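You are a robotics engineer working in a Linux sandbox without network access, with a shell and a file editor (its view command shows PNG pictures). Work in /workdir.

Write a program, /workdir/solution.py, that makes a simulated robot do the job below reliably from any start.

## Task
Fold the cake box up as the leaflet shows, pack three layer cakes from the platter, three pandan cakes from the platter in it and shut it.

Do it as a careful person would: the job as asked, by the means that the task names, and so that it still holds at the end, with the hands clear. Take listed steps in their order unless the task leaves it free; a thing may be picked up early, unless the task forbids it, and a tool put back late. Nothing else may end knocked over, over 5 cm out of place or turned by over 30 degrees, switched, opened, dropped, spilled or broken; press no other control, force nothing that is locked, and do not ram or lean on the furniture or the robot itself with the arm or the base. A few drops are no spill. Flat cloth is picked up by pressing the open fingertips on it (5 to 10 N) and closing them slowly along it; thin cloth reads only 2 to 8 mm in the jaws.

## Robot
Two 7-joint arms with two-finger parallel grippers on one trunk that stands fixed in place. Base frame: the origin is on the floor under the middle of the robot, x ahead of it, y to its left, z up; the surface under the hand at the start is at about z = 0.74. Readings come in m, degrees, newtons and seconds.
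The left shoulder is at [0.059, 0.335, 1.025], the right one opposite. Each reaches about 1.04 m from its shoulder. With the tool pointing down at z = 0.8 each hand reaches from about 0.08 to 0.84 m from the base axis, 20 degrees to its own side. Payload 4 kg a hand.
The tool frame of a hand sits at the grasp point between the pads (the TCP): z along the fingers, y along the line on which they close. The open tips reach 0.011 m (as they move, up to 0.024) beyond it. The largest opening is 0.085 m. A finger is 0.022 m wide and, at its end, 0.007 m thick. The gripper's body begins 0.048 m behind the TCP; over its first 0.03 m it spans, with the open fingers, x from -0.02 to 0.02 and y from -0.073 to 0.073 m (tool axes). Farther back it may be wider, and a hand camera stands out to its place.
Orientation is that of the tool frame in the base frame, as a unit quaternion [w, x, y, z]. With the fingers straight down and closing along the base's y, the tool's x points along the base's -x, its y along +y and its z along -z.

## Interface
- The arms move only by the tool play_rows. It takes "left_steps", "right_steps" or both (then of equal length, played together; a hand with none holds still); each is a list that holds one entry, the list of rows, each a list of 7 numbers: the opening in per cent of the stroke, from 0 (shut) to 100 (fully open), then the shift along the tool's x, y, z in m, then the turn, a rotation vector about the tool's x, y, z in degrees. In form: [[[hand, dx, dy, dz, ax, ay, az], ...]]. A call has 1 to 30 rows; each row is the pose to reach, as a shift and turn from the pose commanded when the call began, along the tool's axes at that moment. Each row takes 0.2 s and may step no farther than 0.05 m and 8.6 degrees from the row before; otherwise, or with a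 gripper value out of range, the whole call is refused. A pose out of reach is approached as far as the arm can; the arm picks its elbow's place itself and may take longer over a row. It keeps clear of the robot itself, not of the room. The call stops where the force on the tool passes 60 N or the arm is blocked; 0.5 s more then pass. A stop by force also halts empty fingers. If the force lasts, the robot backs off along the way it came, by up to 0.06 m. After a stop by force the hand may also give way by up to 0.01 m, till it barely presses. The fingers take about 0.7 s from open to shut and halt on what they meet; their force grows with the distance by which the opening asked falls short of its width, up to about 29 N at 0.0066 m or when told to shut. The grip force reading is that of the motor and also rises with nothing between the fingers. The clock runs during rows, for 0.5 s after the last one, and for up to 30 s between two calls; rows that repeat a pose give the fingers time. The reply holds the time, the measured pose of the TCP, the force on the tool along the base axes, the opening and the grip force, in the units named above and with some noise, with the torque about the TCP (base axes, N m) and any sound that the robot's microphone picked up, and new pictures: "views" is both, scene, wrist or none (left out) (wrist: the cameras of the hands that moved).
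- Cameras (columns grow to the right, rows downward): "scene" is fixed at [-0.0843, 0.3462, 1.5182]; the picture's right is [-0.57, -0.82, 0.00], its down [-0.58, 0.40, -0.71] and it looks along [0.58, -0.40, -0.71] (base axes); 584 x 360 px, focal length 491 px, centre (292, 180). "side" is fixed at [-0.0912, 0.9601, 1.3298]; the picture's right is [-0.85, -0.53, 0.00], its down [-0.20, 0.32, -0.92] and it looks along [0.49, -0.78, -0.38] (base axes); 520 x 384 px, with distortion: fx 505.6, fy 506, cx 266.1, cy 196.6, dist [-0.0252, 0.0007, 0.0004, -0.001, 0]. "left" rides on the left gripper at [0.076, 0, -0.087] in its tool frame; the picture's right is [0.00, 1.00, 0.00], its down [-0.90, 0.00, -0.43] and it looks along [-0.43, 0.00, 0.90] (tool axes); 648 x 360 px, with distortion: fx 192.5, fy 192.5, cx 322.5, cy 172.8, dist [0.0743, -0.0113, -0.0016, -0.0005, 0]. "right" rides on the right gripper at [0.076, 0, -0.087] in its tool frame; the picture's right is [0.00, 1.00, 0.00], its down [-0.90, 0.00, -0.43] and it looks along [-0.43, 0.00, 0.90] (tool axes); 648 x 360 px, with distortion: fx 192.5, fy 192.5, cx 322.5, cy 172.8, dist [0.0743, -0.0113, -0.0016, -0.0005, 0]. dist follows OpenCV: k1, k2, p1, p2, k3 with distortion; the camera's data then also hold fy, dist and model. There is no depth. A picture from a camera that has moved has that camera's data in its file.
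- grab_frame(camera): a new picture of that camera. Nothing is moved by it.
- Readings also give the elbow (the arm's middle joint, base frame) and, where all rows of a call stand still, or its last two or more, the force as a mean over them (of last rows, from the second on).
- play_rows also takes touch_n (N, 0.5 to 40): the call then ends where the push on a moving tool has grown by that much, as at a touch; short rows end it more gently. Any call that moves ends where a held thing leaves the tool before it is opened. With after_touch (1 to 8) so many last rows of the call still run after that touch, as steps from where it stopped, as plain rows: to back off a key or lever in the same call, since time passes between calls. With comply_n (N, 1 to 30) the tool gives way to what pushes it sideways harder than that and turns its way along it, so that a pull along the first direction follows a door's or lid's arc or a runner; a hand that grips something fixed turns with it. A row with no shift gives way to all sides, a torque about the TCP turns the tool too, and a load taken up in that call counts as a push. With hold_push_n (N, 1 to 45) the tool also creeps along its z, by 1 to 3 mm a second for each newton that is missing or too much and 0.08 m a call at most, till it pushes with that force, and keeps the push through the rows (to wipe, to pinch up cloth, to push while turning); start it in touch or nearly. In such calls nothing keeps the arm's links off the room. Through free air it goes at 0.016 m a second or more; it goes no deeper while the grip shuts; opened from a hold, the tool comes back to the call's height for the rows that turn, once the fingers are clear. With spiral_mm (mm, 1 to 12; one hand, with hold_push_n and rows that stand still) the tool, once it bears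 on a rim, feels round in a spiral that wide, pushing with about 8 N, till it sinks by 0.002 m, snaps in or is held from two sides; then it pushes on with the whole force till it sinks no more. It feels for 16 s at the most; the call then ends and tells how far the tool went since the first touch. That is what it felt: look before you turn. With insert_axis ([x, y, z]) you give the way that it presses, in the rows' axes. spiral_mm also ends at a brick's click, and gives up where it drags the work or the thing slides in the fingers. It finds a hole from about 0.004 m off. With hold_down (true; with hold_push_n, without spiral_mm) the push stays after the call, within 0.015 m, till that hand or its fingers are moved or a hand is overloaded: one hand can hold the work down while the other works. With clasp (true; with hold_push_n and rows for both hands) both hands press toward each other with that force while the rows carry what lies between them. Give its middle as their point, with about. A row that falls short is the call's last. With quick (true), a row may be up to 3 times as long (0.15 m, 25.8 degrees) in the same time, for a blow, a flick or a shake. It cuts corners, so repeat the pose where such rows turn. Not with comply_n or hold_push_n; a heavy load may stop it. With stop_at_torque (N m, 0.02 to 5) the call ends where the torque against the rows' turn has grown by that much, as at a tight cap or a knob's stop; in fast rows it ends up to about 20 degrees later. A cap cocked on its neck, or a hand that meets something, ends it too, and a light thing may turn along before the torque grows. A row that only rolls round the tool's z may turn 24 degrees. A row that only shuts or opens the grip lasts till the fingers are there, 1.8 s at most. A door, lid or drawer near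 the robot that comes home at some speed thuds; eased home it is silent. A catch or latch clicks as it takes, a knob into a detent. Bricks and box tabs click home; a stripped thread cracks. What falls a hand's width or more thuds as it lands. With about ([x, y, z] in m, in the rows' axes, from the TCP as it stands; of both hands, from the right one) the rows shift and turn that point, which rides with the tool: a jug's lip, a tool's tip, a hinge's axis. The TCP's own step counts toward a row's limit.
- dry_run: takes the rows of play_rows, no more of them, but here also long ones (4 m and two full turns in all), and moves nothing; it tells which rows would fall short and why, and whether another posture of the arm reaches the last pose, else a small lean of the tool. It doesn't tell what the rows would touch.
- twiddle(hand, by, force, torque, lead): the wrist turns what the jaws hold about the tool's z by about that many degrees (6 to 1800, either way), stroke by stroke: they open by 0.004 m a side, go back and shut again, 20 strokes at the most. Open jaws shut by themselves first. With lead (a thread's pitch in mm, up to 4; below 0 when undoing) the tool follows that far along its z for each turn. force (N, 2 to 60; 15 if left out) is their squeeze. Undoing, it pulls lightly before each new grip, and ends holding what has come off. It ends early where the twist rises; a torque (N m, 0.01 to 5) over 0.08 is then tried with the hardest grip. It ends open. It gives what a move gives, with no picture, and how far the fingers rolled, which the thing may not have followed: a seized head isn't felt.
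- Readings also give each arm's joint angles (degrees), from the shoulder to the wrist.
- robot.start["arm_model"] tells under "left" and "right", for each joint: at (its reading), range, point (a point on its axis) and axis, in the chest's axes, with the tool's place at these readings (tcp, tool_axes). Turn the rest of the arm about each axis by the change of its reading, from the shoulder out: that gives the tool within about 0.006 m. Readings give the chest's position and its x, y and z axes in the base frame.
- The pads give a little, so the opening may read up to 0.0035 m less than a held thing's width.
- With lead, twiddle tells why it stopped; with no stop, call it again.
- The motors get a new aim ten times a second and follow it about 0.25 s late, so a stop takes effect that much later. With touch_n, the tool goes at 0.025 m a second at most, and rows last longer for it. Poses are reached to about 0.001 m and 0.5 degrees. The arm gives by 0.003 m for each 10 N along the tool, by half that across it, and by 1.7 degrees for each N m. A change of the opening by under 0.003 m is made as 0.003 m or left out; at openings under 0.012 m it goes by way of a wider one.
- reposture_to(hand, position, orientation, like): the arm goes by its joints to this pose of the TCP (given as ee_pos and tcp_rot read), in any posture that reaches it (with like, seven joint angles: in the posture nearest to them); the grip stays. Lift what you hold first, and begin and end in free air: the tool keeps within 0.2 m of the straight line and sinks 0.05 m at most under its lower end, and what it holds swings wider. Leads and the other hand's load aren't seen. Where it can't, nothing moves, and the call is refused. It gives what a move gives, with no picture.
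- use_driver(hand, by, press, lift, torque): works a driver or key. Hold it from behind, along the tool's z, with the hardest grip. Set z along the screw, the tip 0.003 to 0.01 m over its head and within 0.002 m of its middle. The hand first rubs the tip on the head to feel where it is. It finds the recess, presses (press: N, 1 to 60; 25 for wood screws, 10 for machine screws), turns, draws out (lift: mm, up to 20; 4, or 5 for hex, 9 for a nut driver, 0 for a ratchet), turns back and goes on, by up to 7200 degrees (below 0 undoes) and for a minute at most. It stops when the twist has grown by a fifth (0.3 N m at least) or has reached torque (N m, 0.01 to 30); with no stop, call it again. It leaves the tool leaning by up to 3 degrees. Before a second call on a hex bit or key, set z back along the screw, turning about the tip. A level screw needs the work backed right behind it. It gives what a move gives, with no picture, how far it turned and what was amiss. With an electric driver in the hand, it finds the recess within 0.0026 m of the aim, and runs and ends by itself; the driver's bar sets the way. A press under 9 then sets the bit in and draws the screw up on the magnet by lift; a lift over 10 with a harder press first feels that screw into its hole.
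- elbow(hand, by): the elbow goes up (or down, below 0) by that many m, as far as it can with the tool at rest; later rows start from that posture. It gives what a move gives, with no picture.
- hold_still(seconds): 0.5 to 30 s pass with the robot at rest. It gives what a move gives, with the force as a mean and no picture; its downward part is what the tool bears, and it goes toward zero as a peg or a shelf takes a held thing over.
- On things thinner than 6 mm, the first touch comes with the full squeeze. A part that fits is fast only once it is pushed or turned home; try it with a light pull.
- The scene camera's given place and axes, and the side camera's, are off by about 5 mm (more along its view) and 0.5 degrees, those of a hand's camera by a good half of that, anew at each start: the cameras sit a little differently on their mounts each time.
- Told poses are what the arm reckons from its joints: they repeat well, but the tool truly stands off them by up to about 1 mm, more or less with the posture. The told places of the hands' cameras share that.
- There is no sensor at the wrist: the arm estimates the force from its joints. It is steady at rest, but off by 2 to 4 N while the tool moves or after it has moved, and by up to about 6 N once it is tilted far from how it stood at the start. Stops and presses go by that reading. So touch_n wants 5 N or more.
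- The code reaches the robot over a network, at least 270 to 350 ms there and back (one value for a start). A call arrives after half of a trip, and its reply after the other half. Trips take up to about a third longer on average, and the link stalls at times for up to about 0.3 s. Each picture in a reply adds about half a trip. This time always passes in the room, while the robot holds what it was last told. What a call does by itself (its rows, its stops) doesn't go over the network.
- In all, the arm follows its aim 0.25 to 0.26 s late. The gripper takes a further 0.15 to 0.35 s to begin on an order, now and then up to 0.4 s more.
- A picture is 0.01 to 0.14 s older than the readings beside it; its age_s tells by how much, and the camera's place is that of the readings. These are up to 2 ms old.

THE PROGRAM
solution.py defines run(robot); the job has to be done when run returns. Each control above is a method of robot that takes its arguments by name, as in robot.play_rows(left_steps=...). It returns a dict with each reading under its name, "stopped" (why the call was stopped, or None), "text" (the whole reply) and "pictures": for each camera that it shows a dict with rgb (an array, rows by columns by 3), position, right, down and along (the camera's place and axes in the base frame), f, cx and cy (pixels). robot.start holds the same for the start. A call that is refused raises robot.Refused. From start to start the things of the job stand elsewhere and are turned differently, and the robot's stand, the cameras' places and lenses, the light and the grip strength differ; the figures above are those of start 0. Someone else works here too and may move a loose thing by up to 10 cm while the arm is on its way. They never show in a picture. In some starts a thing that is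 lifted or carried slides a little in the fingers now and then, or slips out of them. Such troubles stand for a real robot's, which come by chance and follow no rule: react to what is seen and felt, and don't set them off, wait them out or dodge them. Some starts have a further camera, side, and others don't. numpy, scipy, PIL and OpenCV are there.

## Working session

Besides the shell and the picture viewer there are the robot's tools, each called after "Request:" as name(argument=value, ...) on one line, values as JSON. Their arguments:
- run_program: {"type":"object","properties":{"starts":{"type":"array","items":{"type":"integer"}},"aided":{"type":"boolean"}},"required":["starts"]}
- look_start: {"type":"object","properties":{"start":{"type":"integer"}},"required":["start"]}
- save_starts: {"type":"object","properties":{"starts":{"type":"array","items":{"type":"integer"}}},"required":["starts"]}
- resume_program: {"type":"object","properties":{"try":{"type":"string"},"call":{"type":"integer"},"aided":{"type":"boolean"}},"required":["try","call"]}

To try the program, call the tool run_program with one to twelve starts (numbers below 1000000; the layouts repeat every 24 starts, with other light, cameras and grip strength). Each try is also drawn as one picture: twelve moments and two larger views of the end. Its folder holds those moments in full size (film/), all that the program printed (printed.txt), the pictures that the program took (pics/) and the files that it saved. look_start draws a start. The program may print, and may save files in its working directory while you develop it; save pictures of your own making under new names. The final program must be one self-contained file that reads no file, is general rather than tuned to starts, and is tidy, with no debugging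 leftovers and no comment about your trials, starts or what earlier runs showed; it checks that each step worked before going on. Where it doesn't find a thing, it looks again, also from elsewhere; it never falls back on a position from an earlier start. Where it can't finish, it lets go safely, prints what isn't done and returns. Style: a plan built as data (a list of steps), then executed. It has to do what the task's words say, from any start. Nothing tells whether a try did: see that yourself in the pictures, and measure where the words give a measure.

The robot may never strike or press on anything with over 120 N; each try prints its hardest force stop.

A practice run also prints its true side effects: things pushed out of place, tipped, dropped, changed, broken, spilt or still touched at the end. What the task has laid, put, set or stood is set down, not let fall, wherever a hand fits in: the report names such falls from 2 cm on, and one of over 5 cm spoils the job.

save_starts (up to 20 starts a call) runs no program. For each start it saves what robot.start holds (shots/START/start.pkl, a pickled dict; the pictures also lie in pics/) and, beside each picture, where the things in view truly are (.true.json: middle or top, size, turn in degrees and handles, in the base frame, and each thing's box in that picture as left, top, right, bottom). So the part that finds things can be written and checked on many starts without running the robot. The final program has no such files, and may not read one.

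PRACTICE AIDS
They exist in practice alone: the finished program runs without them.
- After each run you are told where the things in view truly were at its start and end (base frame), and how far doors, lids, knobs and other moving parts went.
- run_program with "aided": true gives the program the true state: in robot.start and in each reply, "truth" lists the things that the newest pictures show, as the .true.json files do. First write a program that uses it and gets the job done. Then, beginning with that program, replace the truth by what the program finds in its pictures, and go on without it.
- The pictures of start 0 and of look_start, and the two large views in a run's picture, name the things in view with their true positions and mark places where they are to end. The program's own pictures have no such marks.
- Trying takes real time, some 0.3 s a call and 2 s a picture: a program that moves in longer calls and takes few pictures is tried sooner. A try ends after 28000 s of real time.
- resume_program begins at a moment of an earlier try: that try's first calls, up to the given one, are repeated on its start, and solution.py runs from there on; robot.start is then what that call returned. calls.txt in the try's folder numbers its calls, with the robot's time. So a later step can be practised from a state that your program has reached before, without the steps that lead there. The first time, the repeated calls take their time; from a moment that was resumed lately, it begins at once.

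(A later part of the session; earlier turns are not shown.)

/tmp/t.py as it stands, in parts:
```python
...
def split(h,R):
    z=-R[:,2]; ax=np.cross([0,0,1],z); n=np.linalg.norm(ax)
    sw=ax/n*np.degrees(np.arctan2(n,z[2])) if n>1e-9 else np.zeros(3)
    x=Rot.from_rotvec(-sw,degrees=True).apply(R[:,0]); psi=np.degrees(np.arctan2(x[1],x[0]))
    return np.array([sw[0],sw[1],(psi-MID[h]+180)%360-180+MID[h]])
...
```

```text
truly, at the start (base frame, m): cake box middle [0.519, -0.319, 0.741], turned 168.0 degrees; layer cake middle [0.54, -0.07, 0.755], turned 115.0 degrees; cake box inside top [0.519, -0.321, 0.743], turned 168.0 degrees; layer cake middle [0.604, -0.042, 0.755], turned 108.0 degrees; layer cake middle [0.669, -0.014, 0.755], turned 117.0 degrees; pandan cake middle [0.577, 0.022, 0.755], turned 163.0 degrees; pandan cake middle [0.512, -0.005, 0.755], turned -147.0 degrees; pandan cake middle [0.641, 0.05, 0.755], turned 113.0 degrees; cake box right side middle [0.406, -0.294, 0.741], turned to 0.0 degrees (shut 90.0, open 0.0); platter middle [0.591, -0.011, 0.746], turned 113.0 degrees; cake box right front ear middle [0.428, -0.194, 0.741], turned to -0.0 degrees (shut 90.0, open 0.0); cake box front wall middle [0.541, -0.22, 0.741], turned to -0.0 degrees (shut 90.0, open 0.0); cake box right back ear middle [0.385, -0.393, 0.741], turned to 0.0 degrees (shut 90.0, open 0.0); cake box back wall middle [0.498, -0.418, 0.741], turned to -0.0 degrees (shut 90.0, open 0.0); cake box wall top middle [0.547, -0.193, 0.741], turned to -0.0 degrees (shut 90.0, open 0.0); cake box inner wall middle [0.553, -0.166, 0.741], turned to -0.0 degrees (shut 90.0, open 0.0)
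truly, at the end (base frame, m): cake box middle [0.436, -0.211, 0.741], turned 180.0 degrees; layer cake middle [0.487, -0.216, 0.754], turned 0.0 degrees; cake box inside top [0.436, -0.213, 0.743], turned 180.0 degrees; layer cake middle [0.434, -0.215, 0.754], turned 0.0 degrees; layer cake middle [0.382, -0.215, 0.754], turned 0.0 degrees; pandan cake middle [0.467, -0.257, 0.754], turned -116.0 degrees; pandan cake middle [0.405, -0.257, 0.754], turned 177.0 degrees; pandan cake middle [0.436, -0.174, 0.754], turned 128.0 degrees; cake box wall top middle [0.437, -0.137, 0.791], turned to 87.1 degrees (shut 90.0, open 0.0); cake box front wall middle [0.437, -0.134, 0.766], turned to 89.4 degrees (shut 90.0, open 0.0); cake box inner wall middle [0.437, -0.141, 0.767], turned to 92.0 degrees (shut 90.0, open 0.0); cake box right front ear middle [0.374, -0.137, 0.766], turned to 89.6 degrees (shut 90.0, open 0.0); cake box lid flap middle [0.437, -0.146, 0.764], turned to 84.7 degrees (shut 90.0, open 0.0); cake box back wall middle [0.436, -0.289, 0.766], turned to 87.6 degrees (shut 90.0, open 0.0); cake box left front ear middle [0.499, -0.138, 0.766], turned to 89.6 degrees (shut 90.0, open 0.0); cake box left back ear middle [0.5, -0.285, 0.766], turned to 89.4 degrees (shut 90.0, open 0.0)
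truly, parts that move: cake box right side turns from 90 (shut) to 0 (open) degrees: 0 at the start, 0 to 160.1 on the way, 89.8 at the end; cake box right front ear turns from 90 (shut) to 0 (open) degrees: -0 at the start, -73.5 to 169.3 on the way, 89.6 at the end; cake box front wall turns from 90 (shut) to 0 (open) degrees: -0 at the start, -0 to 90.9 on the way, 89.4 at the end; cake box right back ear turns from 90 (shut) to 0 (open) degrees: 0 at the start, -73.5 to 168.7 on the way, 89.4 at the end; cake box back wall turns from 90 (shut) to 0 (open) degrees: -0 at the start, -0.1 to 90.5 on the way, 87.6 at the end; cake box wall top turns from 90 (shut) to 0 (open) degrees: -0 at the start, -0 to 94.9 on the way, 87.1 at the end; cake box inner wall turns from 90 (shut) to 0 (open) degrees: -0 at the start, -0 to 154.4 on the way, 92 at the end; cake box left front ear turns from 90 (shut) to 0 (open) degrees: -0 at the start, -67 to 167.9 on the way, 89.6 at the end

start 70: the program ran to its end; ended at 977 s after 495 calls; force stops 0; side effects: none; picture: runs/079_start70/film.png
truly, at the start (base frame, m): cake box middle [0.452, -0.132, 0.741], turned 177.0 degrees; layer cake middle [0.513, 0.231, 0.755], turned -126.0 degrees; cake box inside top [0.451, -0.134, 0.743], turned 177.0 degrees; layer cake middle [0.457, 0.274, 0.755], turned -133.0 degrees; layer cake middle [0.402, 0.317, 0.755], turned -124.0 degrees; pandan cake middle [0.47, 0.176, 0.755], turned -28.0 degrees; pandan cake middle [0.415, 0.219, 0.755], turned -78.0 degrees; pandan cake middle [0.359, 0.261, 0.755], turned -128.0 degrees; cake box left side middle [0.568, -0.139, 0.741], turned to 0.0 degrees (shut 90.0, open 0.0); cake box left front ear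 middle [0.573, -0.036, 0.741], turned to -0.0 degrees (shut 90.0, open 0.0); cake box front wall middle [0.457, -0.031, 0.741], turned to -0.0 degrees (shut 90.0, open 0.0); cake box left back ear middle [0.562, -0.239, 0.741], turned to 0.0 degrees (shut 90.0, open 0.0); cake box wall top middle [0.459, -0.003, 0.741], turned to -0.0 degrees (shut 90.0, open 0.0); cake box back wall middle [0.446, -0.233, 0.741], turned to -0.0 degrees (shut 90.0, open 0.0); cake box inner wall middle [0.46, 0.024, 0.741], turned to 0.0 degrees (shut 90.0, open 0.0); cake box leaflet middle [0.778, -0.195, 0.873], turned -85.0 degrees
truly, at the end (base frame, m): cake box middle [0.435, 0.009, 0.741], turned 179.0 degrees; layer cake middle [0.487, 0.005, 0.754], turned 179.0 degrees; cake box inside top [0.435, 0.007, 0.743], turned 179.0 degrees; layer cake middle [0.435, 0.007, 0.754], turned 179.0 degrees; layer cake middle [0.383, 0.007, 0.754], turned 179.0 degrees; pandan cake middle [0.465, -0.037, 0.754], turned -14.0 degrees; pandan cake middle [0.404, -0.034, 0.754], turned -66.0 degrees; pandan cake middle [0.436, 0.049, 0.754], turned -129.0 degrees; cake box wall top middle [0.437, 0.082, 0.791], turned to 86.6 degrees (shut 90.0, open 0.0); cake box front wall middle [0.437, 0.085, 0.766], turned to 89.4 degrees (shut 90.0, open 0.0); cake box inner wall middle [0.437, 0.078, 0.767], turned to 92.5 degrees (shut 90.0, open 0.0); cake box right front ear middle [0.374, 0.083, 0.766], turned to 89.6 degrees (shut 90.0, open 0.0); cake box lid flap middle [0.437, 0.074, 0.764], turned to 84.8 degrees (shut 90.0, open 0.0); cake box back wall middle [0.434, -0.069, 0.766], turned to 87.6 degrees (shut 90.0, open 0.0); cake box left front ear middle [0.499, 0.081, 0.766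], turned to 89.6 degrees (shut 90.0, open 0.0); cake box left back ear middle [0.498, -0.066, 0.766], turned to 89.4 degrees (shut 90.0, open 0.0)
truly, parts that move: cake box left side turns from 90 (shut) to 0 (open) degrees: 0 at the start, 0 to 160.3 on the way, 89.8 at the end; cake box left front ear turns from 90 (shut) to 0 (open) degrees: -0 at the start, -74.7 to 168.5 on the way, 89.6 at the end; cake box front wall turns from 90 (shut) to 0 (open) degrees: -0 at the start, -0 to 90.6 on the way, 89.4 at the end; cake box left back ear turns from 90 (shut) to 0 (open) degrees: 0 at the start, -74.6 to 167.8 on the way, 89.4 at the end; cake box wall top turns from 90 (shut) to 0 (open) degrees: -0 at the start, -0 to 95 on the way, 86.6 at the end; cake box back wall turns from 90 (shut) to 0 (open) degrees: -0 at the start, -0.1 to 90.5 on the way, 87.6 at the end; cake box inner wall turns from 90 (shut) to 0 (open) degrees: 0 at the start, 0 to 154.4 on the way, 92.5 at the end; cake box right back ear turns from 90 (shut) to 0 (open) degrees: 0 at the start, -75.2 to 170.5 on the way, 89.4 at the end
the layer cake is not in the jaws

start 71: the program ran to its end; ended at 1000 s after 489 calls; force stops 0; side effects: none; picture: runs/079_start71/film.png
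truly, at the start (base frame, m): cake box middle [0.531, -0.226, 0.741], turned 166.0 degrees; layer cake middle [0.551, 0.093, 0.755], turned -87.0 degrees; cake box inside top [0.531, -0.227, 0.743], turned 166.0 degrees; layer cake middle [0.482, 0.083, 0.755], turned -78.0 degrees; layer cake middle [0.62, 0.103, 0.755], turned -80.0 degrees; pandan cake middle [0.492, 0.014, 0.755], turned -82.0 degrees; pandan cake middle [0.63, 0.034, 0.755], turned 18.0 degrees; pandan cake middle [0.561, 0.024, 0.755], turned -32.0 degrees; cake box back wall middle [0.506, -0.324, 0.741], turned to -0.0 degrees (shut 90.0, open 0.0); cake box right back ear middle [0.394, -0.294, 0.741], turned to 0.0 degrees (shut 90.0, open 0.0); cake box right side middle [0.419, -0.197, 0.741], turned to 0.0 degrees (shut 90.0, open 0.0); cake box lid middle [0.482, -0.417, 0.741], turned to -0.0 degrees (shut 90.0, open 0.0); cake box right lid wing middle [0.379, -0.393, 0.741], turned to 0.0 degrees (shut 90.0, open 0.0); cake box front wall middle [0.557, -0.127, 0.741], turned to -0.0 degrees (shut 90.0, open 0.0); cake box left back ear middle [0.618, -0.352, 0.741], turned to 0.0 degrees (shut 90.0, open 0.0); cake box left side middle [0.644, -0.254, 0.741], turned to 0.0 degrees (shut 90.0, open 0.0)
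truly, at the end (base frame, m): cake box middle [0.431, -0.116, 0.741], turned 179.0 degrees; layer cake middle [0.486, -0.121, 0.754], turned 179.0 degrees; cake box inside top [0.431, -0.117, 0.743], turned 179.0 degrees; layer cake middle [0.433, -0.117, 0.754], turned 178.0 degrees; layer cake middle [0.38, -0.116, 0.754], turned 179.0 degrees; pandan cake middle [0.461, -0.158, 0.754], turned -53.0 degrees; pandan cake middle [0.398, -0.157, 0.754], turned -3.0 degrees; pandan cake middle [0.432, -0.074, 0.754], turned 32.0 degrees; cake box wall top middle [0.432, -0.042, 0.791], turned to 87.2 degrees (shut 90.0, open 0.0); cake box front wall middle [0.432, -0.039, 0.766], turned to 89.4 degrees (shut 90.0, open 0.0); cake box inner wall middle [0.432, -0.046, 0.767], turned to 92.0 degrees (shut 90.0, open 0.0); cake box right front ear middle [0.37, -0.041, 0.766], turned to 89.6 degrees (shut 90.0, open 0.0); cake box lid flap middle [0.432, -0.05, 0.764], turned to 84.7 degrees (shut 90.0, open 0.0); cake box left front ear middle [0.494, -0.043, 0.766], turned to 89.6 degrees (shut 90.0, open 0.0); cake box lid middle [0.43, -0.123, 0.787], turned to 95.0 degrees (shut 90.0, open 0.0); cake box back wall middle [0.429, -0.193, 0.766], turned to 87.6 degrees (shut 90.0, open 0.0)
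truly, parts that move: cake box back wall turns from 90 (shut) to 0 (open) degrees: -0 at the start, -0.2 to 90.5 on the way, 87.6 at the end; cake box right back ear turns from 90 (shut) to 0 (open) degrees: 0 at the start, -76.4 to 168.1 on the way, 89.4 at the end; cake box right side turns from 90 (shut) to 0 (open) degrees: 0 at the start, 0 to 160.6 on the way, 90 at the end; cake box lid turns from 90 (shut) to 0 (open) degrees: -0 at the start, -0.4 to 95 on the way, 95 at the end; cake box right lid wing turns from 90 (shut) to 0 (open) degrees: 0 at the start, 0 to 172 on the way, 92.1 at the end; cake box front wall turns from 90 (shut) to 0 (open) degrees: -0 at the start, -0 to 90.6 on the way, 89.4 at the end; cake box left back ear turns from 90 (shut) to 0 (open) degrees: 0 at the start, -77.1 to 168.6 on the way, 89.4 at the end; cake box left side turns from 90 (shut) to 0 (open) degrees: 0 at the start, 0 to 160.7 on the way, 90 at the end
```

```bash
cd /workdir && md5sum solution.py && for s in 60 61 62 63 64 65 66 67 68 69 70 71; do echo "== $s: $(wc -l < runs/079_start$s/printed.txt) lines"; cat runs/079_start$s/printed.txt | cut -c1-200 | head -20; done; ls runs/079_start60; ls runs/079_start60/pics | tail -8; head -5 runs/079_start60/calls.txt
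```

```text
ae32d8e73b53dc8c3e94ce049566ee1f  solution.py
== 60: 1 lines
the pandan cake is not in the jaws
== 61: 0 lines
== 62: 0 lines
== 63: 0 lines
== 64: 0 lines
== 65: 0 lines
== 66: 0 lines
== 67: 0 lines
== 68: 0 lines
== 69: 0 lines
== 70: 1 lines
the layer cake is not in the jaws
== 71: 0 lines
calls.txt
film
film.png
pics
printed.txt
solution.py
550_left.json
550_left.png
551_right.json
551_right.png
567_left.json
567_left.png
568_right.json
568_right.png
1 2.4 s reposture_to
2 3.9 s reposture_to
3 5.4 s play_rows
4 5.7 s grab_frame
5 6.2 s grab_frame
```

```bash
cd /workdir && python3 - <<'E'
import glob
from PIL import Image, ImageDraw
ims=[]
for s in range(60,72):
    f=sorted(glob.glob(f'runs/079_start{s}/pics/*_left.png'))[-1]
    im=Image.open(f).convert('RGB').resize((486,270))
    ImageDraw.Draw(im).text((5,5),f'{s} {f.split("/")[-1]}',fill=(255,255,0))
    ims.append(im)
M=Image.new('RGB',(486*3,270*4))
for i,im in enumerate(ims): M.paste(im,((i%3)*486,(i//3)*270))
M.save('v/ends_079.png')
E
grep -n "not in the jaws" -B40 -A40 solution.py | head -220
```

```text
1175-    for attempt in range(6):
1176-        cake = job.lost_cake(kind)
1177-        if not cake.tilt:
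1178-            if has_room(job, cake):
1179-                job.cakes.append(cake)
1180-                return
1181-            length, width, height = cake.size
1182-            cake = cake._replace(at=Frame(cake.at.x, cake.at.y, cake.at.yaw + 90), size=(width, length, height))
1183-        if has_room(job, cake):
1184-            put_back(job, cake, attempt)
1185-        else:
1186-            draw_clear(job, cake, 1.8 + 0.4 * attempt)
1187-
1188-
1189-def pack_cake(seat, job, attempt):
1190-    """Take a cake with a light grip and set it down at its seat in the box."""
1191-    arms, z = job.arms, PLATTER_FLOOR + 9
1192-    goal = Frame(*job.box.point((seat.x, seat.y, 0))[:2], job.box.yaw + seat.turn)
1193-    if seat in job.filled:
1194-        job.note_cakes(job.view_above(goal, 110))
1195-        if job.taken(seat):
1196-            return
1197-        job.filled.remove(seat)
1198-        job.cakes = [c for c in job.cakes if job.packed(c) or not job.near_box(c, 45)]
1199-        return recover_cake(job, seat.kind)
1200-    cake = hover_over(job, seat.kind)
1201-    if not cake or attempt and not has_room(job, cake):
1202-        return recover_cake(job, seat.kind)
1203-    at, grip = close_on(job, cake, z, attempt)
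1204-    for place, step in ((at, 20), (goal, 35)):
1205-        try:
1206-            arms.go(step=step, left=cake_grip(place, CARRYING_HEIGHT, grip))
1207-            held = job.holds(seat.kind, place)
1208-            if held and place is goal:
1209-                job.check_box(['left'])
1210-        except Trouble:
1211-            arms.go(step=35, left=cake_grip(at, CARRYING_HEIGHT, grip))
1212-            set_down(job, at, z if job.holds(seat.kind, at) else z + 16, grip)
1213-            raise
1214-        if not held:
1215:            print(f'the {seat.kind} cake is not in the jaws')
1216-            return recover_cake(job, seat.kind)
1217-    set_down(job, goal, 12.5, grip)
1218-    job.filled.append(seat)
1219-
1220-
1221-def backing(box, y, z, lean=40):
1222-    """The left hand's open fingers outside the front wall."""
1223-    return box.pose((0, y, z), (0, -lean), (0, 1), 60, (11, 0))
1224-
1225-
1226-def pressing(box, slope, lean, width=60, down=2, forward=0):
1227-    """One finger of the right hand on the sloping lid, the other behind the back wall."""
1228-    return box.pose((0, 27, 52 + 49.5 * np.tan(np.radians(slope))), (0, lean), (-1, 0), width, (0, -width / 2),
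1229-                    (0, -forward, -down))
1230-
1231-
1232-def on_lid(box, z, force=0):
1233-    """The left hand's open fingers on the front of the lid."""
1234-    return box.pose((0, -52, z), (0, -15), (0, 1), 60, (-11, 0), (0, 0, -force))
1235-
1236-
1237-def swing_lid(job):
1238-    """Swing the lid over until its flap is about to meet the front wall."""
1239-    arms = job.arms
1240-
1241-    def swinging(box, wall, lid, along, lean, back=0):
1242-        (y, z), normal = lid_point(wall, lid, along)
1243-        return box.poke((0, y + back, z), (0, *-normal), (0, lean), (-1, 0), (0, *(-1.5 * normal)))
1244-
1245-    def behind(box, back, up):
1246-        pose = pressing(box, 25, 35)
1247-        return pose._replace(p=pose.p + box.R @ (0, back, up) / 1000)
1248-    creased = job.angles['back wall'] + job.angles['lid'] > 65
1249-    box = job.approach(lambda box: dict(
1250-        left=backing(box, -100, 90),
1251-        right=behind(box, 135, 130) if creased else raised(swinging(box, 30, 0, 134, 25, 45), 110)))
1252-    if creased:
1253-        arms.go(step=25, left=[backing(box, -100, 42), backing(box, -79, 42)], right=behind(box, 135, 5))
1254-        arms.go(step=8, right=[behind(box, 20, 12), behind(box, 3, 12), behind(box, 0, 0)])
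1255-        return box
```

View /workdir/v/ends_079.png

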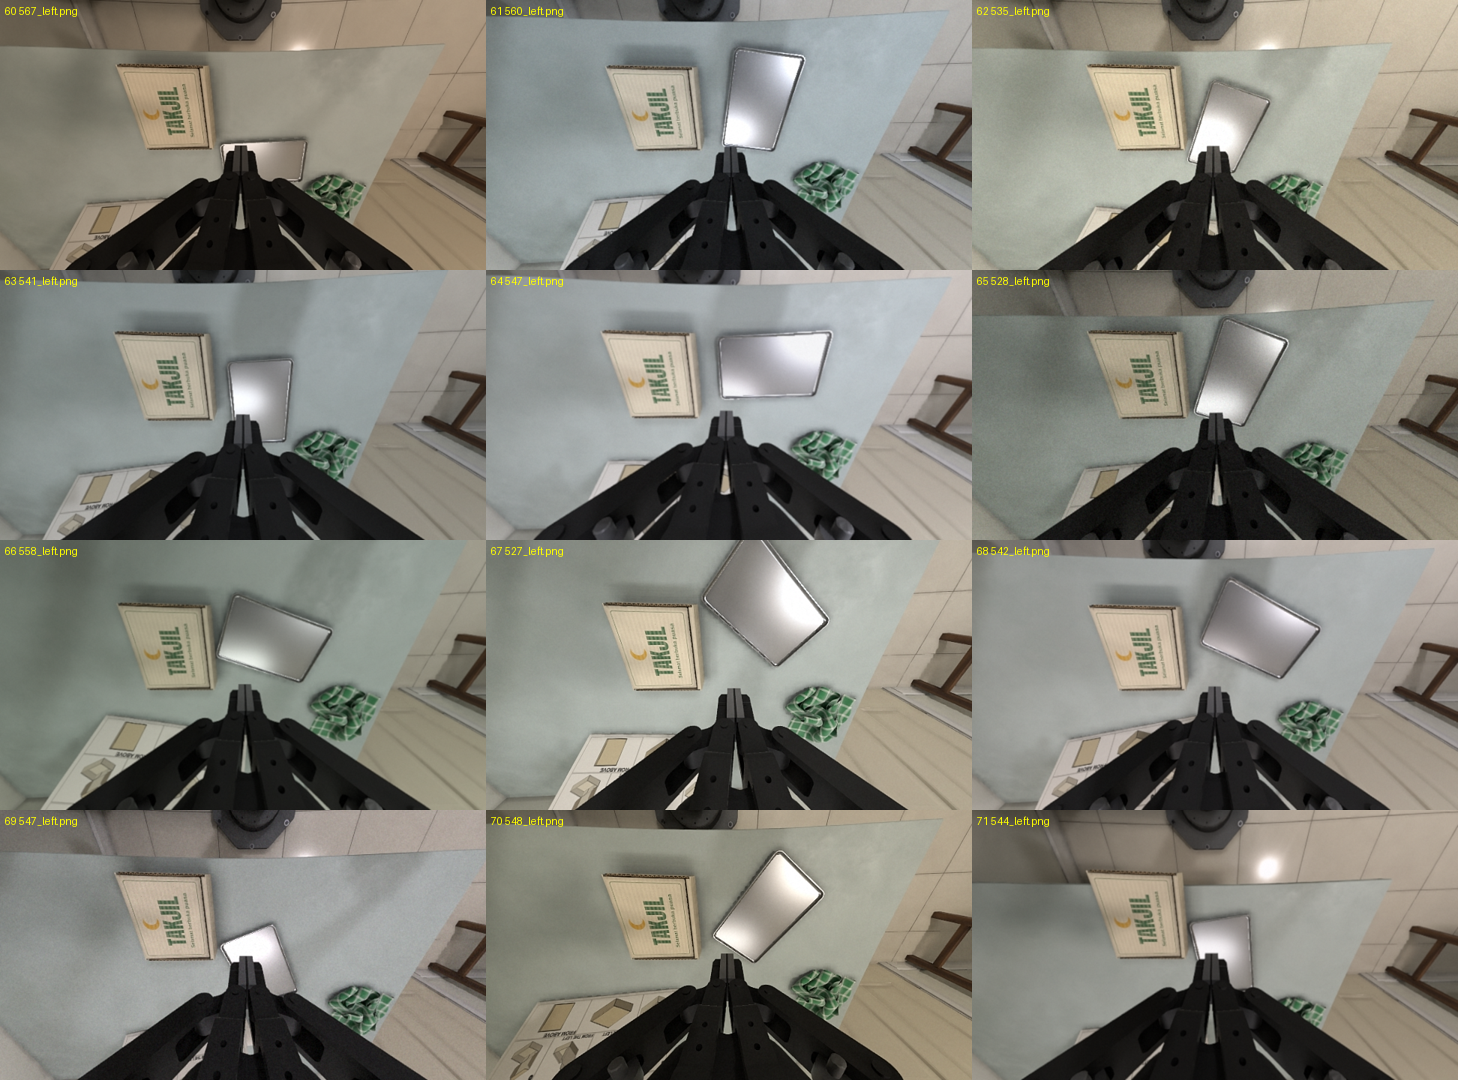

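```bash
cd /workdir && for s in 60 70; do echo "=== $s"; awk '{print}' runs/079_start$s/calls.txt | sed -n '250,470p' | awk '{printf "%s:%s:%s  ", $1,$2,$4; if (NF>4) printf "[%s] ", $0} END {print ""}' | fold -w 220; done; sed -n '1085,1188p' solution.py
```

```text
=== 60
250:528.8:play_rows  251:530.8:play_rows  252:535.6:play_rows  253:535.9:grab_frame  254:536.3:grab_frame  255:541.6:play_rows  256:541.9:grab_frame  257:542.3:grab_frame  258:546.5:play_rows  259:548.6:play_rows  260:55
2.6:play_rows  261:555.2:play_rows  262:557.6:play_rows  263:559.2:play_rows  264:560.6:play_rows  265:564.4:play_rows  266:564.7:grab_frame  267:565.1:grab_frame  268:567.6:play_rows  269:567.9:grab_frame  270:570.9:pla
y_rows  271:573.3:play_rows  272:574.7:play_rows  273:576.3:play_rows  274:578.2:play_rows  275:580.0:play_rows  276:580.3:grab_frame  277:580.8:grab_frame  278:585.8:play_rows  279:586.1:grab_frame  280:586.5:grab_frame
  281:589.9:play_rows  282:591.3:play_rows  283:593.0:play_rows  284:595.2:play_rows  285:597.4:play_rows  286:601.4:play_rows  287:603.4:play_rows  288:608.2:play_rows  289:609.6:play_rows  290:611.4:play_rows  291:613.
3:play_rows  292:617.1:play_rows  293:617.4:grab_frame  294:617.8:grab_frame  295:622.4:play_rows  296:622.7:grab_frame  297:623.1:grab_frame  298:626.5:play_rows  299:628.7:play_rows  300:632.5:play_rows  301:635.1:play
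_rows  302:637.6:play_rows  303:639.4:play_rows  304:640.8:play_rows  305:644.5:play_rows  306:644.8:grab_frame  307:645.2:grab_frame  308:649.8:play_rows  309:650.0:grab_frame  310:650.5:grab_frame  311:653.9:play_rows 
 312:655.3:play_rows  313:657.0:play_rows  314:659.2:play_rows  315:661.4:play_rows  316:665.4:play_rows  317:667.4:play_rows  318:672.0:play_rows  319:674.1:play_rows  320:675.9:play_rows  321:677.1:play_rows  322:680.8
:play_rows  323:681.1:grab_frame  324:681.6:grab_frame  325:686.6:play_rows  326:686.9:grab_frame  327:687.4:grab_frame  328:690.8:play_rows  329:693.0:play_rows  330:696.4:play_rows  331:698.9:play_rows  332:701.2:play_
rows  333:703.4:play_rows  334:707.2:play_rows  335:707.5:grab_frame  336:707.9:grab_frame  337:713.3:play_rows  338:713.6:grab_frame  339:714.0:grab_frame  340:717.9:play_rows  341:720.2:play_rows  342:722.0:play_rows  
343:723.5:play_rows  344:725.3:play_rows  345:731.7:play_rows  346:736.9:play_rows  347:738.5:play_rows  348:740.4:play_rows  349:743.9:play_rows  350:744.2:grab_frame  351:744.7:grab_frame  352:748.0:play_rows  353:749.
2:play_rows  354:749.5:grab_frame  355:751.5:play_rows  356:753.1:play_rows  357:755.1:play_rows  358:756.5:play_rows  359:758.5:play_rows  360:760.1:play_rows  361:761.6:play_rows  362:763.8:play_rows  363:764.1:grab_fr
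ame  364:766.2:play_rows  365:767.6:play_rows  366:769.1:play_rows  367:770.1:play_rows  368:772.1:play_rows  369:772.4:grab_frame  370:772.8:grab_frame  371:776.3:play_rows  372:777.5:play_rows  373:777.8:grab_frame  37
4:781.2:play_rows  375:782.5:play_rows  376:782.8:grab_frame  377:784.0:play_rows  378:785.6:play_rows  379:787.8:play_rows  380:789.2:play_rows  381:791.2:play_rows  382:792.6:play_rows  383:794.2:play_rows  384:796.7:p
lay_rows  385:797.0:grab_frame  386:799.1:play_rows  387:800.5:play_rows  388:802.1:play_rows  389:803.1:play_rows  390:805.0:play_rows  391:805.3:grab_frame  392:805.7:grab_frame  393:808.5:play_rows  394:809.7:play_row
s  395:810.0:grab_frame  396:811.2:play_rows  397:812.8:play_rows  398:814.3:play_rows  399:816.3:play_rows  400:817.7:play_rows  401:819.3:play_rows  402:822.3:play_rows  403:822.6:grab_frame  404:824.7:play_rows  405:8
26.1:play_rows  406:827.6:play_rows  407:828.6:play_rows  408:830.6:play_rows  409:830.9:grab_frame  410:831.3:grab_frame  411:834.2:play_rows  412:835.4:play_rows  413:835.7:grab_frame  414:836.8:play_rows  415:838.4:pl
ay_rows  416:840.6:play_rows  417:842.0:play_rows  418:844.0:play_rows  419:845.3:play_rows  420:846.9:play_rows  421:847.2:grab_frame  422:848.3:play_rows  423:850.7:play_rows  424:851.0:grab_frame  425:852.2:play_rows 
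 426:854.8:play_rows  427:855.1:grab_frame  428:857.0:play_rows  429:858.6:play_rows  430:858.9:grab_frame  431:860.3:play_rows  432:863.3:play_rows  433:863.5:grab_frame  434:864.0:grab_frame  435:868.0:play_rows  436:8
69.2:play_rows  437:869.5:grab_frame  438:870.6:play_rows  439:872.4:play_rows  440:874.5:play_rows  441:875.9:play_rows  442:877.9:play_rows  443:879.3:play_rows  444:880.9:play_rows  445:883.2:play_rows  446:883.5:grab
_frame  447:885.6:play_rows  448:887.0:play_rows  449:888.6:play_rows  450:889.5:play_rows  451:892.8:play_rows  452:893.1:grab_frame  453:893.6:grab_frame  454:896.8:play_rows  455:898.0:play_rows  456:898.3:grab_frame 
 457:899.5:play_rows  458:901.1:play_rows  459:903.0:play_rows  460:904.4:play_rows  461:906.4:play_rows  462:907.8:play_rows  463:909.5:play_rows  464:912.4:play_rows  465:912.6:grab_frame  466:914.7:play_rows  467:916.
1:play_rows  468:917.7:play_rows  469:918.7:play_rows  470:921.9:play_rows  
=== 70
250:554.0:play_rows  251:557.9:play_rows  252:558.2:grab_frame  253:558.7:grab_frame  254:561.5:play_rows  255:561.8:grab_frame  256:564.8:play_rows  257:567.0:play_rows  258:568.5:play_rows  259:570.1:play_rows  260:571
.3:play_rows  261:573.0:play_rows  262:573.2:grab_frame  263:573.7:grab_frame  264:578.1:play_rows  265:578.4:grab_frame  266:578.9:grab_frame  267:582.3:play_rows  268:583.8:play_rows  269:585.4:play_rows  270:587.6:pla
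y_rows  271:589.6:play_rows  272:593.6:play_rows  273:596.3:play_rows  274:601.4:play_rows  275:602.8:play_rows  276:604.7:play_rows  277:606.7:play_rows  278:610.5:play_rows  279:610.8:grab_frame  280:611.3:grab_frame  
281:615.7:play_rows  282:616.0:grab_frame  283:616.4:grab_frame  284:620.6:play_rows  285:622.6:play_rows  286:626.4:play_rows  287:629.1:play_rows  288:631.5:play_rows  289:632.9:play_rows  290:634.3:play_rows  291:638.
1:play_rows  292:638.4:grab_frame  293:638.9:grab_frame  294:643.3:play_rows  295:643.6:grab_frame  296:644.1:grab_frame  297:647.6:play_rows  298:649.0:play_rows  299:650.6:play_rows  300:652.8:play_rows  301:654.9:play
_rows  302:658.9:play_rows  303:660.9:play_rows  304:665.1:play_rows  305:666.7:play_rows  306:668.5:play_rows  307:669.7:play_rows  308:673.5:play_rows  309:673.8:grab_frame  310:674.3:grab_frame  311:678.7:play_rows  3
12:679.0:grab_frame  313:679.4:grab_frame  314:682.9:play_rows  315:684.9:play_rows  316:688.3:play_rows  317:690.1:play_rows  318:691.5:play_rows  319:693.0:play_rows  320:696.8:play_rows  321:697.1:grab_frame  322:697.
6:grab_frame  323:702.2:play_rows  324:702.5:grab_frame  325:702.9:grab_frame  326:706.0:play_rows  327:708.3:play_rows  328:710.1:play_rows  329:711.5:play_rows  330:713.3:play_rows  331:718.9:play_rows  332:724.1:play_
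rows  333:725.7:play_rows  334:726.9:play_rows  335:730.3:play_rows  336:730.6:grab_frame  337:731.1:grab_frame  338:733.9:play_rows  339:735.1:play_rows  340:735.4:grab_frame  341:736.7:play_rows  342:738.3:play_rows  3
43:740.5:play_rows  344:741.9:play_rows  345:743.9:play_rows  346:745.3:play_rows  347:746.9:play_rows  348:749.1:play_rows  349:749.4:grab_frame  350:751.5:play_rows  351:752.9:play_rows  352:754.7:play_rows  353:755.6:
play_rows  354:757.5:play_rows  355:757.8:grab_frame  356:758.3:grab_frame  357:760.8:play_rows  358:762.1:play_rows  359:762.4:grab_frame  360:763.6:play_rows  361:765.2:play_rows  362:766.6:play_rows  363:768.6:play_ro
ws  364:770.0:play_rows  365:771.1:play_rows  366:772.5:play_rows  367:772.8:grab_frame  368:774.0:play_rows  369:776.0:play_rows  370:776.5:grab_frame  371:777.7:play_rows  372:779.5:play_rows  373:779.8:grab_frame  374
:781.2:play_rows  375:783.1:play_rows  376:783.4:grab_frame  377:783.9:grab_frame  378:786.5:play_rows  379:787.8:play_rows  380:788.0:grab_frame  381:789.3:play_rows  382:790.9:play_rows  383:792.9:play_rows  384:794.9:
play_rows  385:796.3:play_rows  386:798.3:play_rows  387:799.7:play_rows  388:801.3:play_rows  389:804.5:play_rows  390:804.8:grab_frame  391:806.9:play_rows  392:809.0:play_rows  393:810.6:play_rows  394:811.6:play_rows
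  395:813.4:play_rows  396:813.7:grab_frame  397:814.2:grab_frame  398:816.9:play_rows  399:818.2:play_rows  400:818.5:grab_frame  401:819.7:play_rows  402:821.3:play_rows  403:823.1:play_rows  404:824.5:play_rows  405:8
26.5:play_rows  406:827.9:play_rows  407:829.5:play_rows  408:832.9:play_rows  409:833.4:grab_frame  410:836.2:play_rows  411:837.5:play_rows  412:839.0:play_rows  413:840.2:play_rows  414:842.2:play_rows  415:842.5:grab
_frame  416:843.0:grab_frame  417:846.7:play_rows  418:847.9:play_rows  419:848.2:grab_frame  420:849.8:play_rows  421:851.4:play_rows  422:853.6:play_rows  423:855.0:play_rows  424:857.0:play_rows  425:858.4:play_rows  
426:860.1:play_rows  427:860.4:grab_frame  428:862.8:play_rows  429:863.1:grab_frame  430:865.2:play_rows  431:866.6:play_rows  432:868.3:play_rows  433:870.1:play_rows  434:873.3:play_rows  435:873.6:grab_frame  436:874
.1:grab_frame  437:877.8:play_rows  438:879.1:play_rows  439:879.5:grab_frame  440:880.9:play_rows  441:882.5:play_rows  442:884.9:play_rows  443:886.3:play_rows  444:888.2:play_rows  445:889.7:play_rows  446:891.3:play_
rows  447:891.6:grab_frame  448:894.9:play_rows  449:895.2:grab_frame  450:897.3:play_rows  451:899.5:play_rows  452:901.1:play_rows  453:902.1:play_rows  454:905.3:play_rows  455:905.6:grab_frame  456:906.0:grab_frame  
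457:909.8:play_rows  458:911.0:play_rows  459:911.3:grab_frame  460:912.5:play_rows  461:914.1:play_rows  462:916.1:play_rows  463:917.5:play_rows  464:919.5:play_rows  465:920.9:play_rows  466:922.5:play_rows  467:924.7
:play_rows  468:925.0:grab_frame  469:927.1:play_rows  470:928.3:play_rows  


def go_over(job, cake):
    at = grip_place(cake, job.obstacles(cake))[0]
    job.arms.travel(left=cake_grip(at, 100, cake.size[1] + 14))
    job.arms.go(left=cake_grip(at, hover_height(job, cake), cake.size[1] + 14))


def hover_over(job, kind):
    """Go down to just above the next cake, following it till it lies still; None if it is out of sight."""
    cake = job.loose_cake(kind)
    for _ in range(6):
        if not cake:
            return None
        go_over(job, cake)
        before, cake = cake, job.cake_near(cake)
        if cake and cake.at.off(before.at)[0] < 4.5 and abs(wrap(cake.at.yaw - before.at.yaw, 180)) < 10:
            job.cakes.remove(cake)
            return cake
    raise Trouble(f'the {kind} cake does not lie still')


def light_opening(arms, pose, nominal):
    """An opening near nominal that the jaws reach in full, found by trying it in free air.

    The jaws halt on a coarse grid, and they squeeze hard if they halt short of the opening asked.
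    """
    opening = nominal
    for _ in range(8):
        arms.go(left=[pose, pose._replace(width=opening)])
        halt = arms.measured('left').width
        if halt < opening - 0.1:
            break
        opening = nominal + wrap(halt + 0.3 - nominal, JAW_GRID)
    arms.go(left=pose)
    return opening


def close_on(job, cake, z, attempt):
    """Go down round a cake till the fingertips are at z and grip it lightly; give the jaws' place and opening."""
    arms, width = job.arms, cake.size[1]
    at, room = grip_place(cake, job.obstacles(cake))
    above = cake_grip(at, hover_height(job, cake), width + 2 * np.clip(room - 11, 3.5, 7))
    arms.go(left=above)
    grip = light_opening(arms, above, width - SQUEEZE[cake.kind] - 0.8 * np.clip(attempt - 1, 0, 2))
    arms.go(feel=True, left=cake_grip(at, z, grip)._replace(width=above.width))
    arms.go(left=cake_grip(at, z, grip))
    return at, grip


def set_down(job, at, z, grip, lean=0):
    """Lower the cake in the jaws till the fingertips are at z, let go of it and rise."""
    arms = job.arms
    with suppress(Trouble):
        arms.go(step=15, left=cake_grip(at, z, grip, lean))
    arms.go(left=arms.aim['left']._replace(width=grip + 7))
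    arms.go(step=20, left=cake_grip(at, CARRYING_HEIGHT, grip + 7, lean))


def draw_clear(job, cake, press):
    """Draw a cake away from what stands next to it, with the shut fingers pressed so many mm on its top."""
    obstacles, start = job.box.local(job.obstacles(cake))[:, :2], job.box.local(cake.at.origin)[:2]
    way = max(ring(1, 24), key=lambda way: np.linalg.norm(obstacles - start - 20 * way, axis=1).min())

    def finger(along, z):
        return job.box.pose((*(start + along * way), z), cam=(0, 1))
    top = cake.size[2] + (CARD if job.near_box(cake, 0) else PLATTER_FLOOR * job.on_platter(cake))
    job.arms.travel(left=finger(6, 80))
    job.arms.go(feel=True, left=finger(6, top + 4))
    job.arms.go(step=3, left=[finger(6, top - press), finger(28, top - press), finger(28, top + 6)])
    job.arms.go(left=finger(28, 80))


def put_back(job, cake, attempt):
    """Take a cake to the platter; one that has toppled is tipped a quarter turn toward upright there."""
    depth, lean = {0: (9, 0), 73: (13, 50), 90: (cake.size[2] - 12, 50), 180: (2, 78)}[cake.tilt]
    goal, z = job.free_place(), PLATTER_FLOOR + depth
    go_over(job, cake)
    at, grip = close_on(job, cake, z, attempt)
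    job.arms.go(step=20, left=cake_grip(at, z + 61, grip))
    job.arms.go(step=35, left=[cake_grip(goal, z + 61, grip), cake_grip(goal, z + 45, grip, lean)])
    set_down(job, goal, PLATTER_FLOOR + 2 + depth * cos(lean) + (cake.size[0] / 2 + 4) * sin(lean), grip, lean)


def has_room(job, cake):
    return grip_place(cake, job.obstacles(cake))[1] >= (19 if job.near_box(cake, 45) else 14)


def recover_cake(job, kind):
    """Get a cake that has gone astray to stand upright, where the fingers have room at it."""
    for attempt in range(6):
        cake = job.lost_cake(kind)
        if not cake.tilt:
            if has_room(job, cake):
                job.cakes.append(cake)
                return
            length, width, height = cake.size
            cake = cake._replace(at=Frame(cake.at.x, cake.at.y, cake.at.yaw + 90), size=(width, length, height))
        if has_room(job, cake):
            put_back(job, cake, attempt)
        else:
            draw_clear(job, cake, 1.8 + 0.4 * attempt)
```

```bash
cd /workdir && python3 - <<'E'
import glob
from PIL import Image, ImageDraw
rows=[]
for s,calls in ((60,(413,421,424,427,430,437)),(70,(359,367,370,373,380,390))):
    g=[int(l.split()[0]) for l in open(f'runs/079_start{s}/calls.txt') if 'grab_frame' in l]
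    p=sorted(glob.glob(f'runs/079_start{s}/pics/*.png'))
    p=[f for f in p if not f.split('/')[-1].startswith('000')]
    print(s,len(g),len(p))
    off=len(p)-len(g)
    for c in calls:
        f=p[g.index(c)+off]
        im=Image.open(f).convert('RGB').resize((540,300))
        ImageDraw.Draw(im).text((5,5),f'{s} call {c} {f.split("/")[-1]}',fill=(255,255,0))
        rows.append(im)
M=Image.new('RGB',(540*3,300*4))
for i,im in enumerate(rows): M.paste(im,((i%3)*540,(i//3)*300))
M.save('v/slips_079.png')
E
```

```text
60 133 133
70 128 128
```

View /workdir/v/slips_079.png

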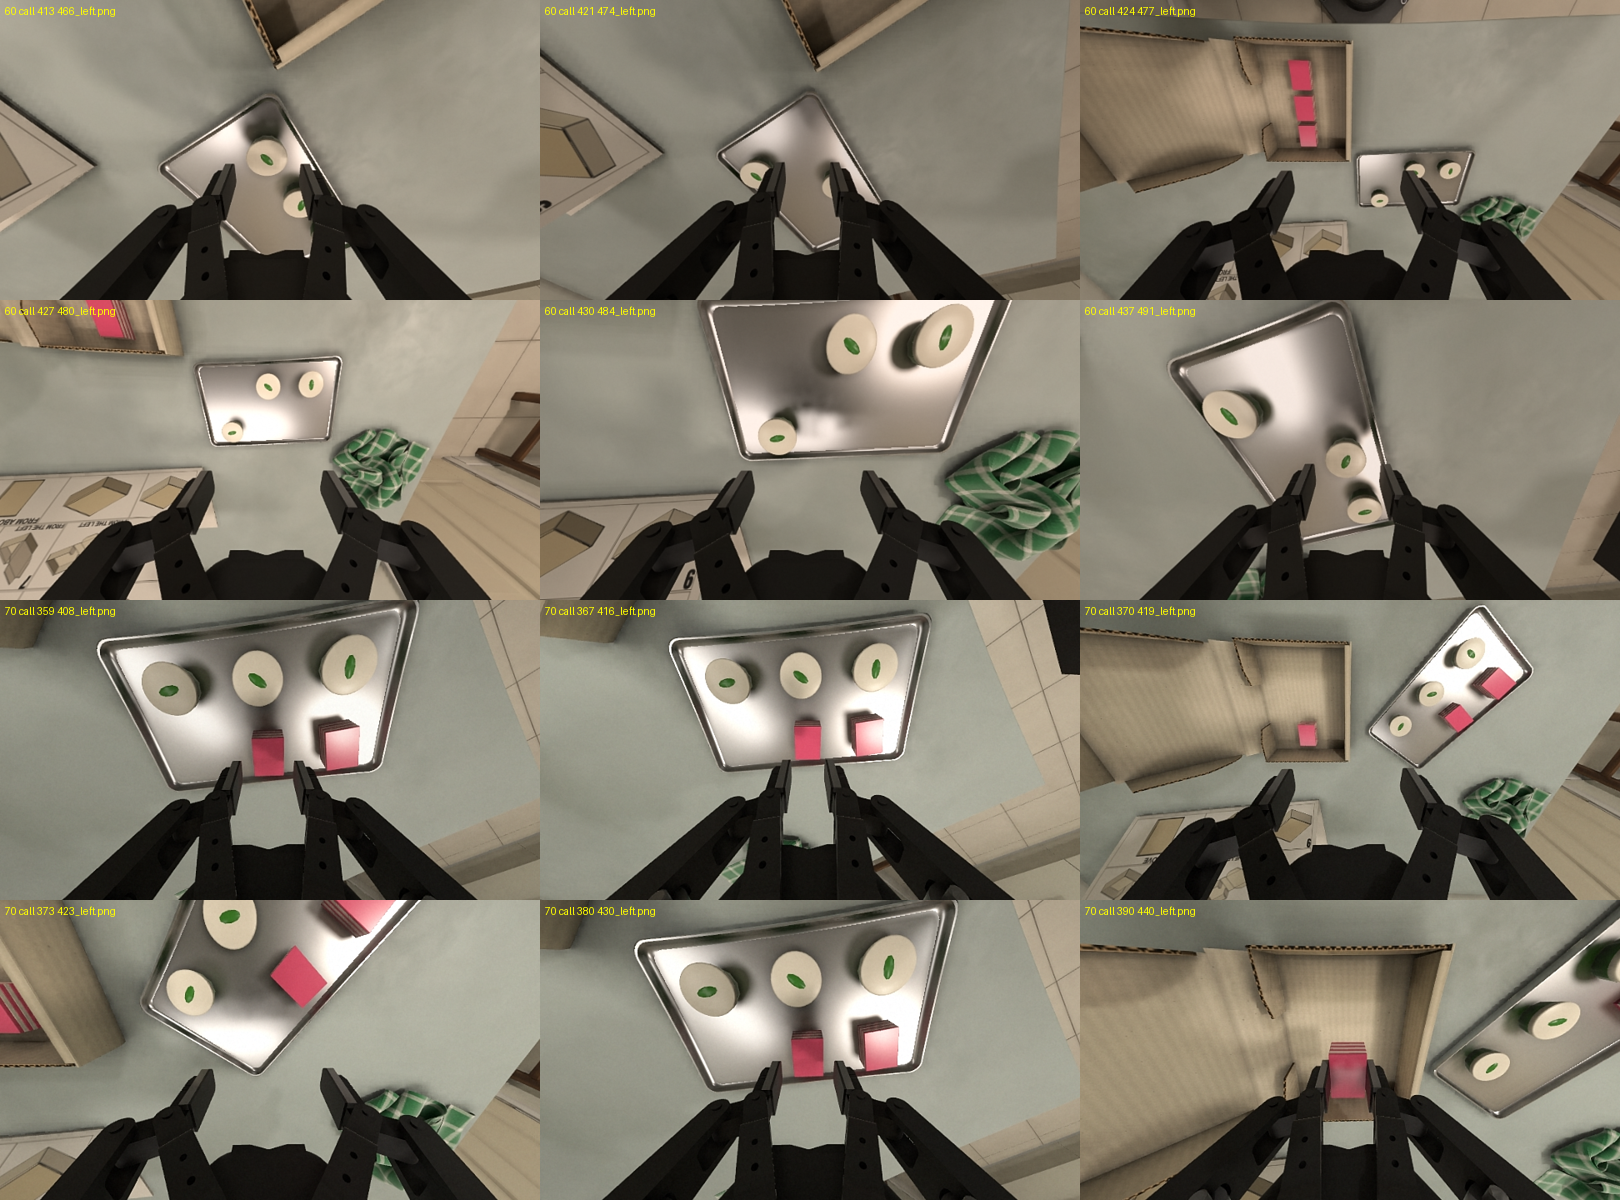

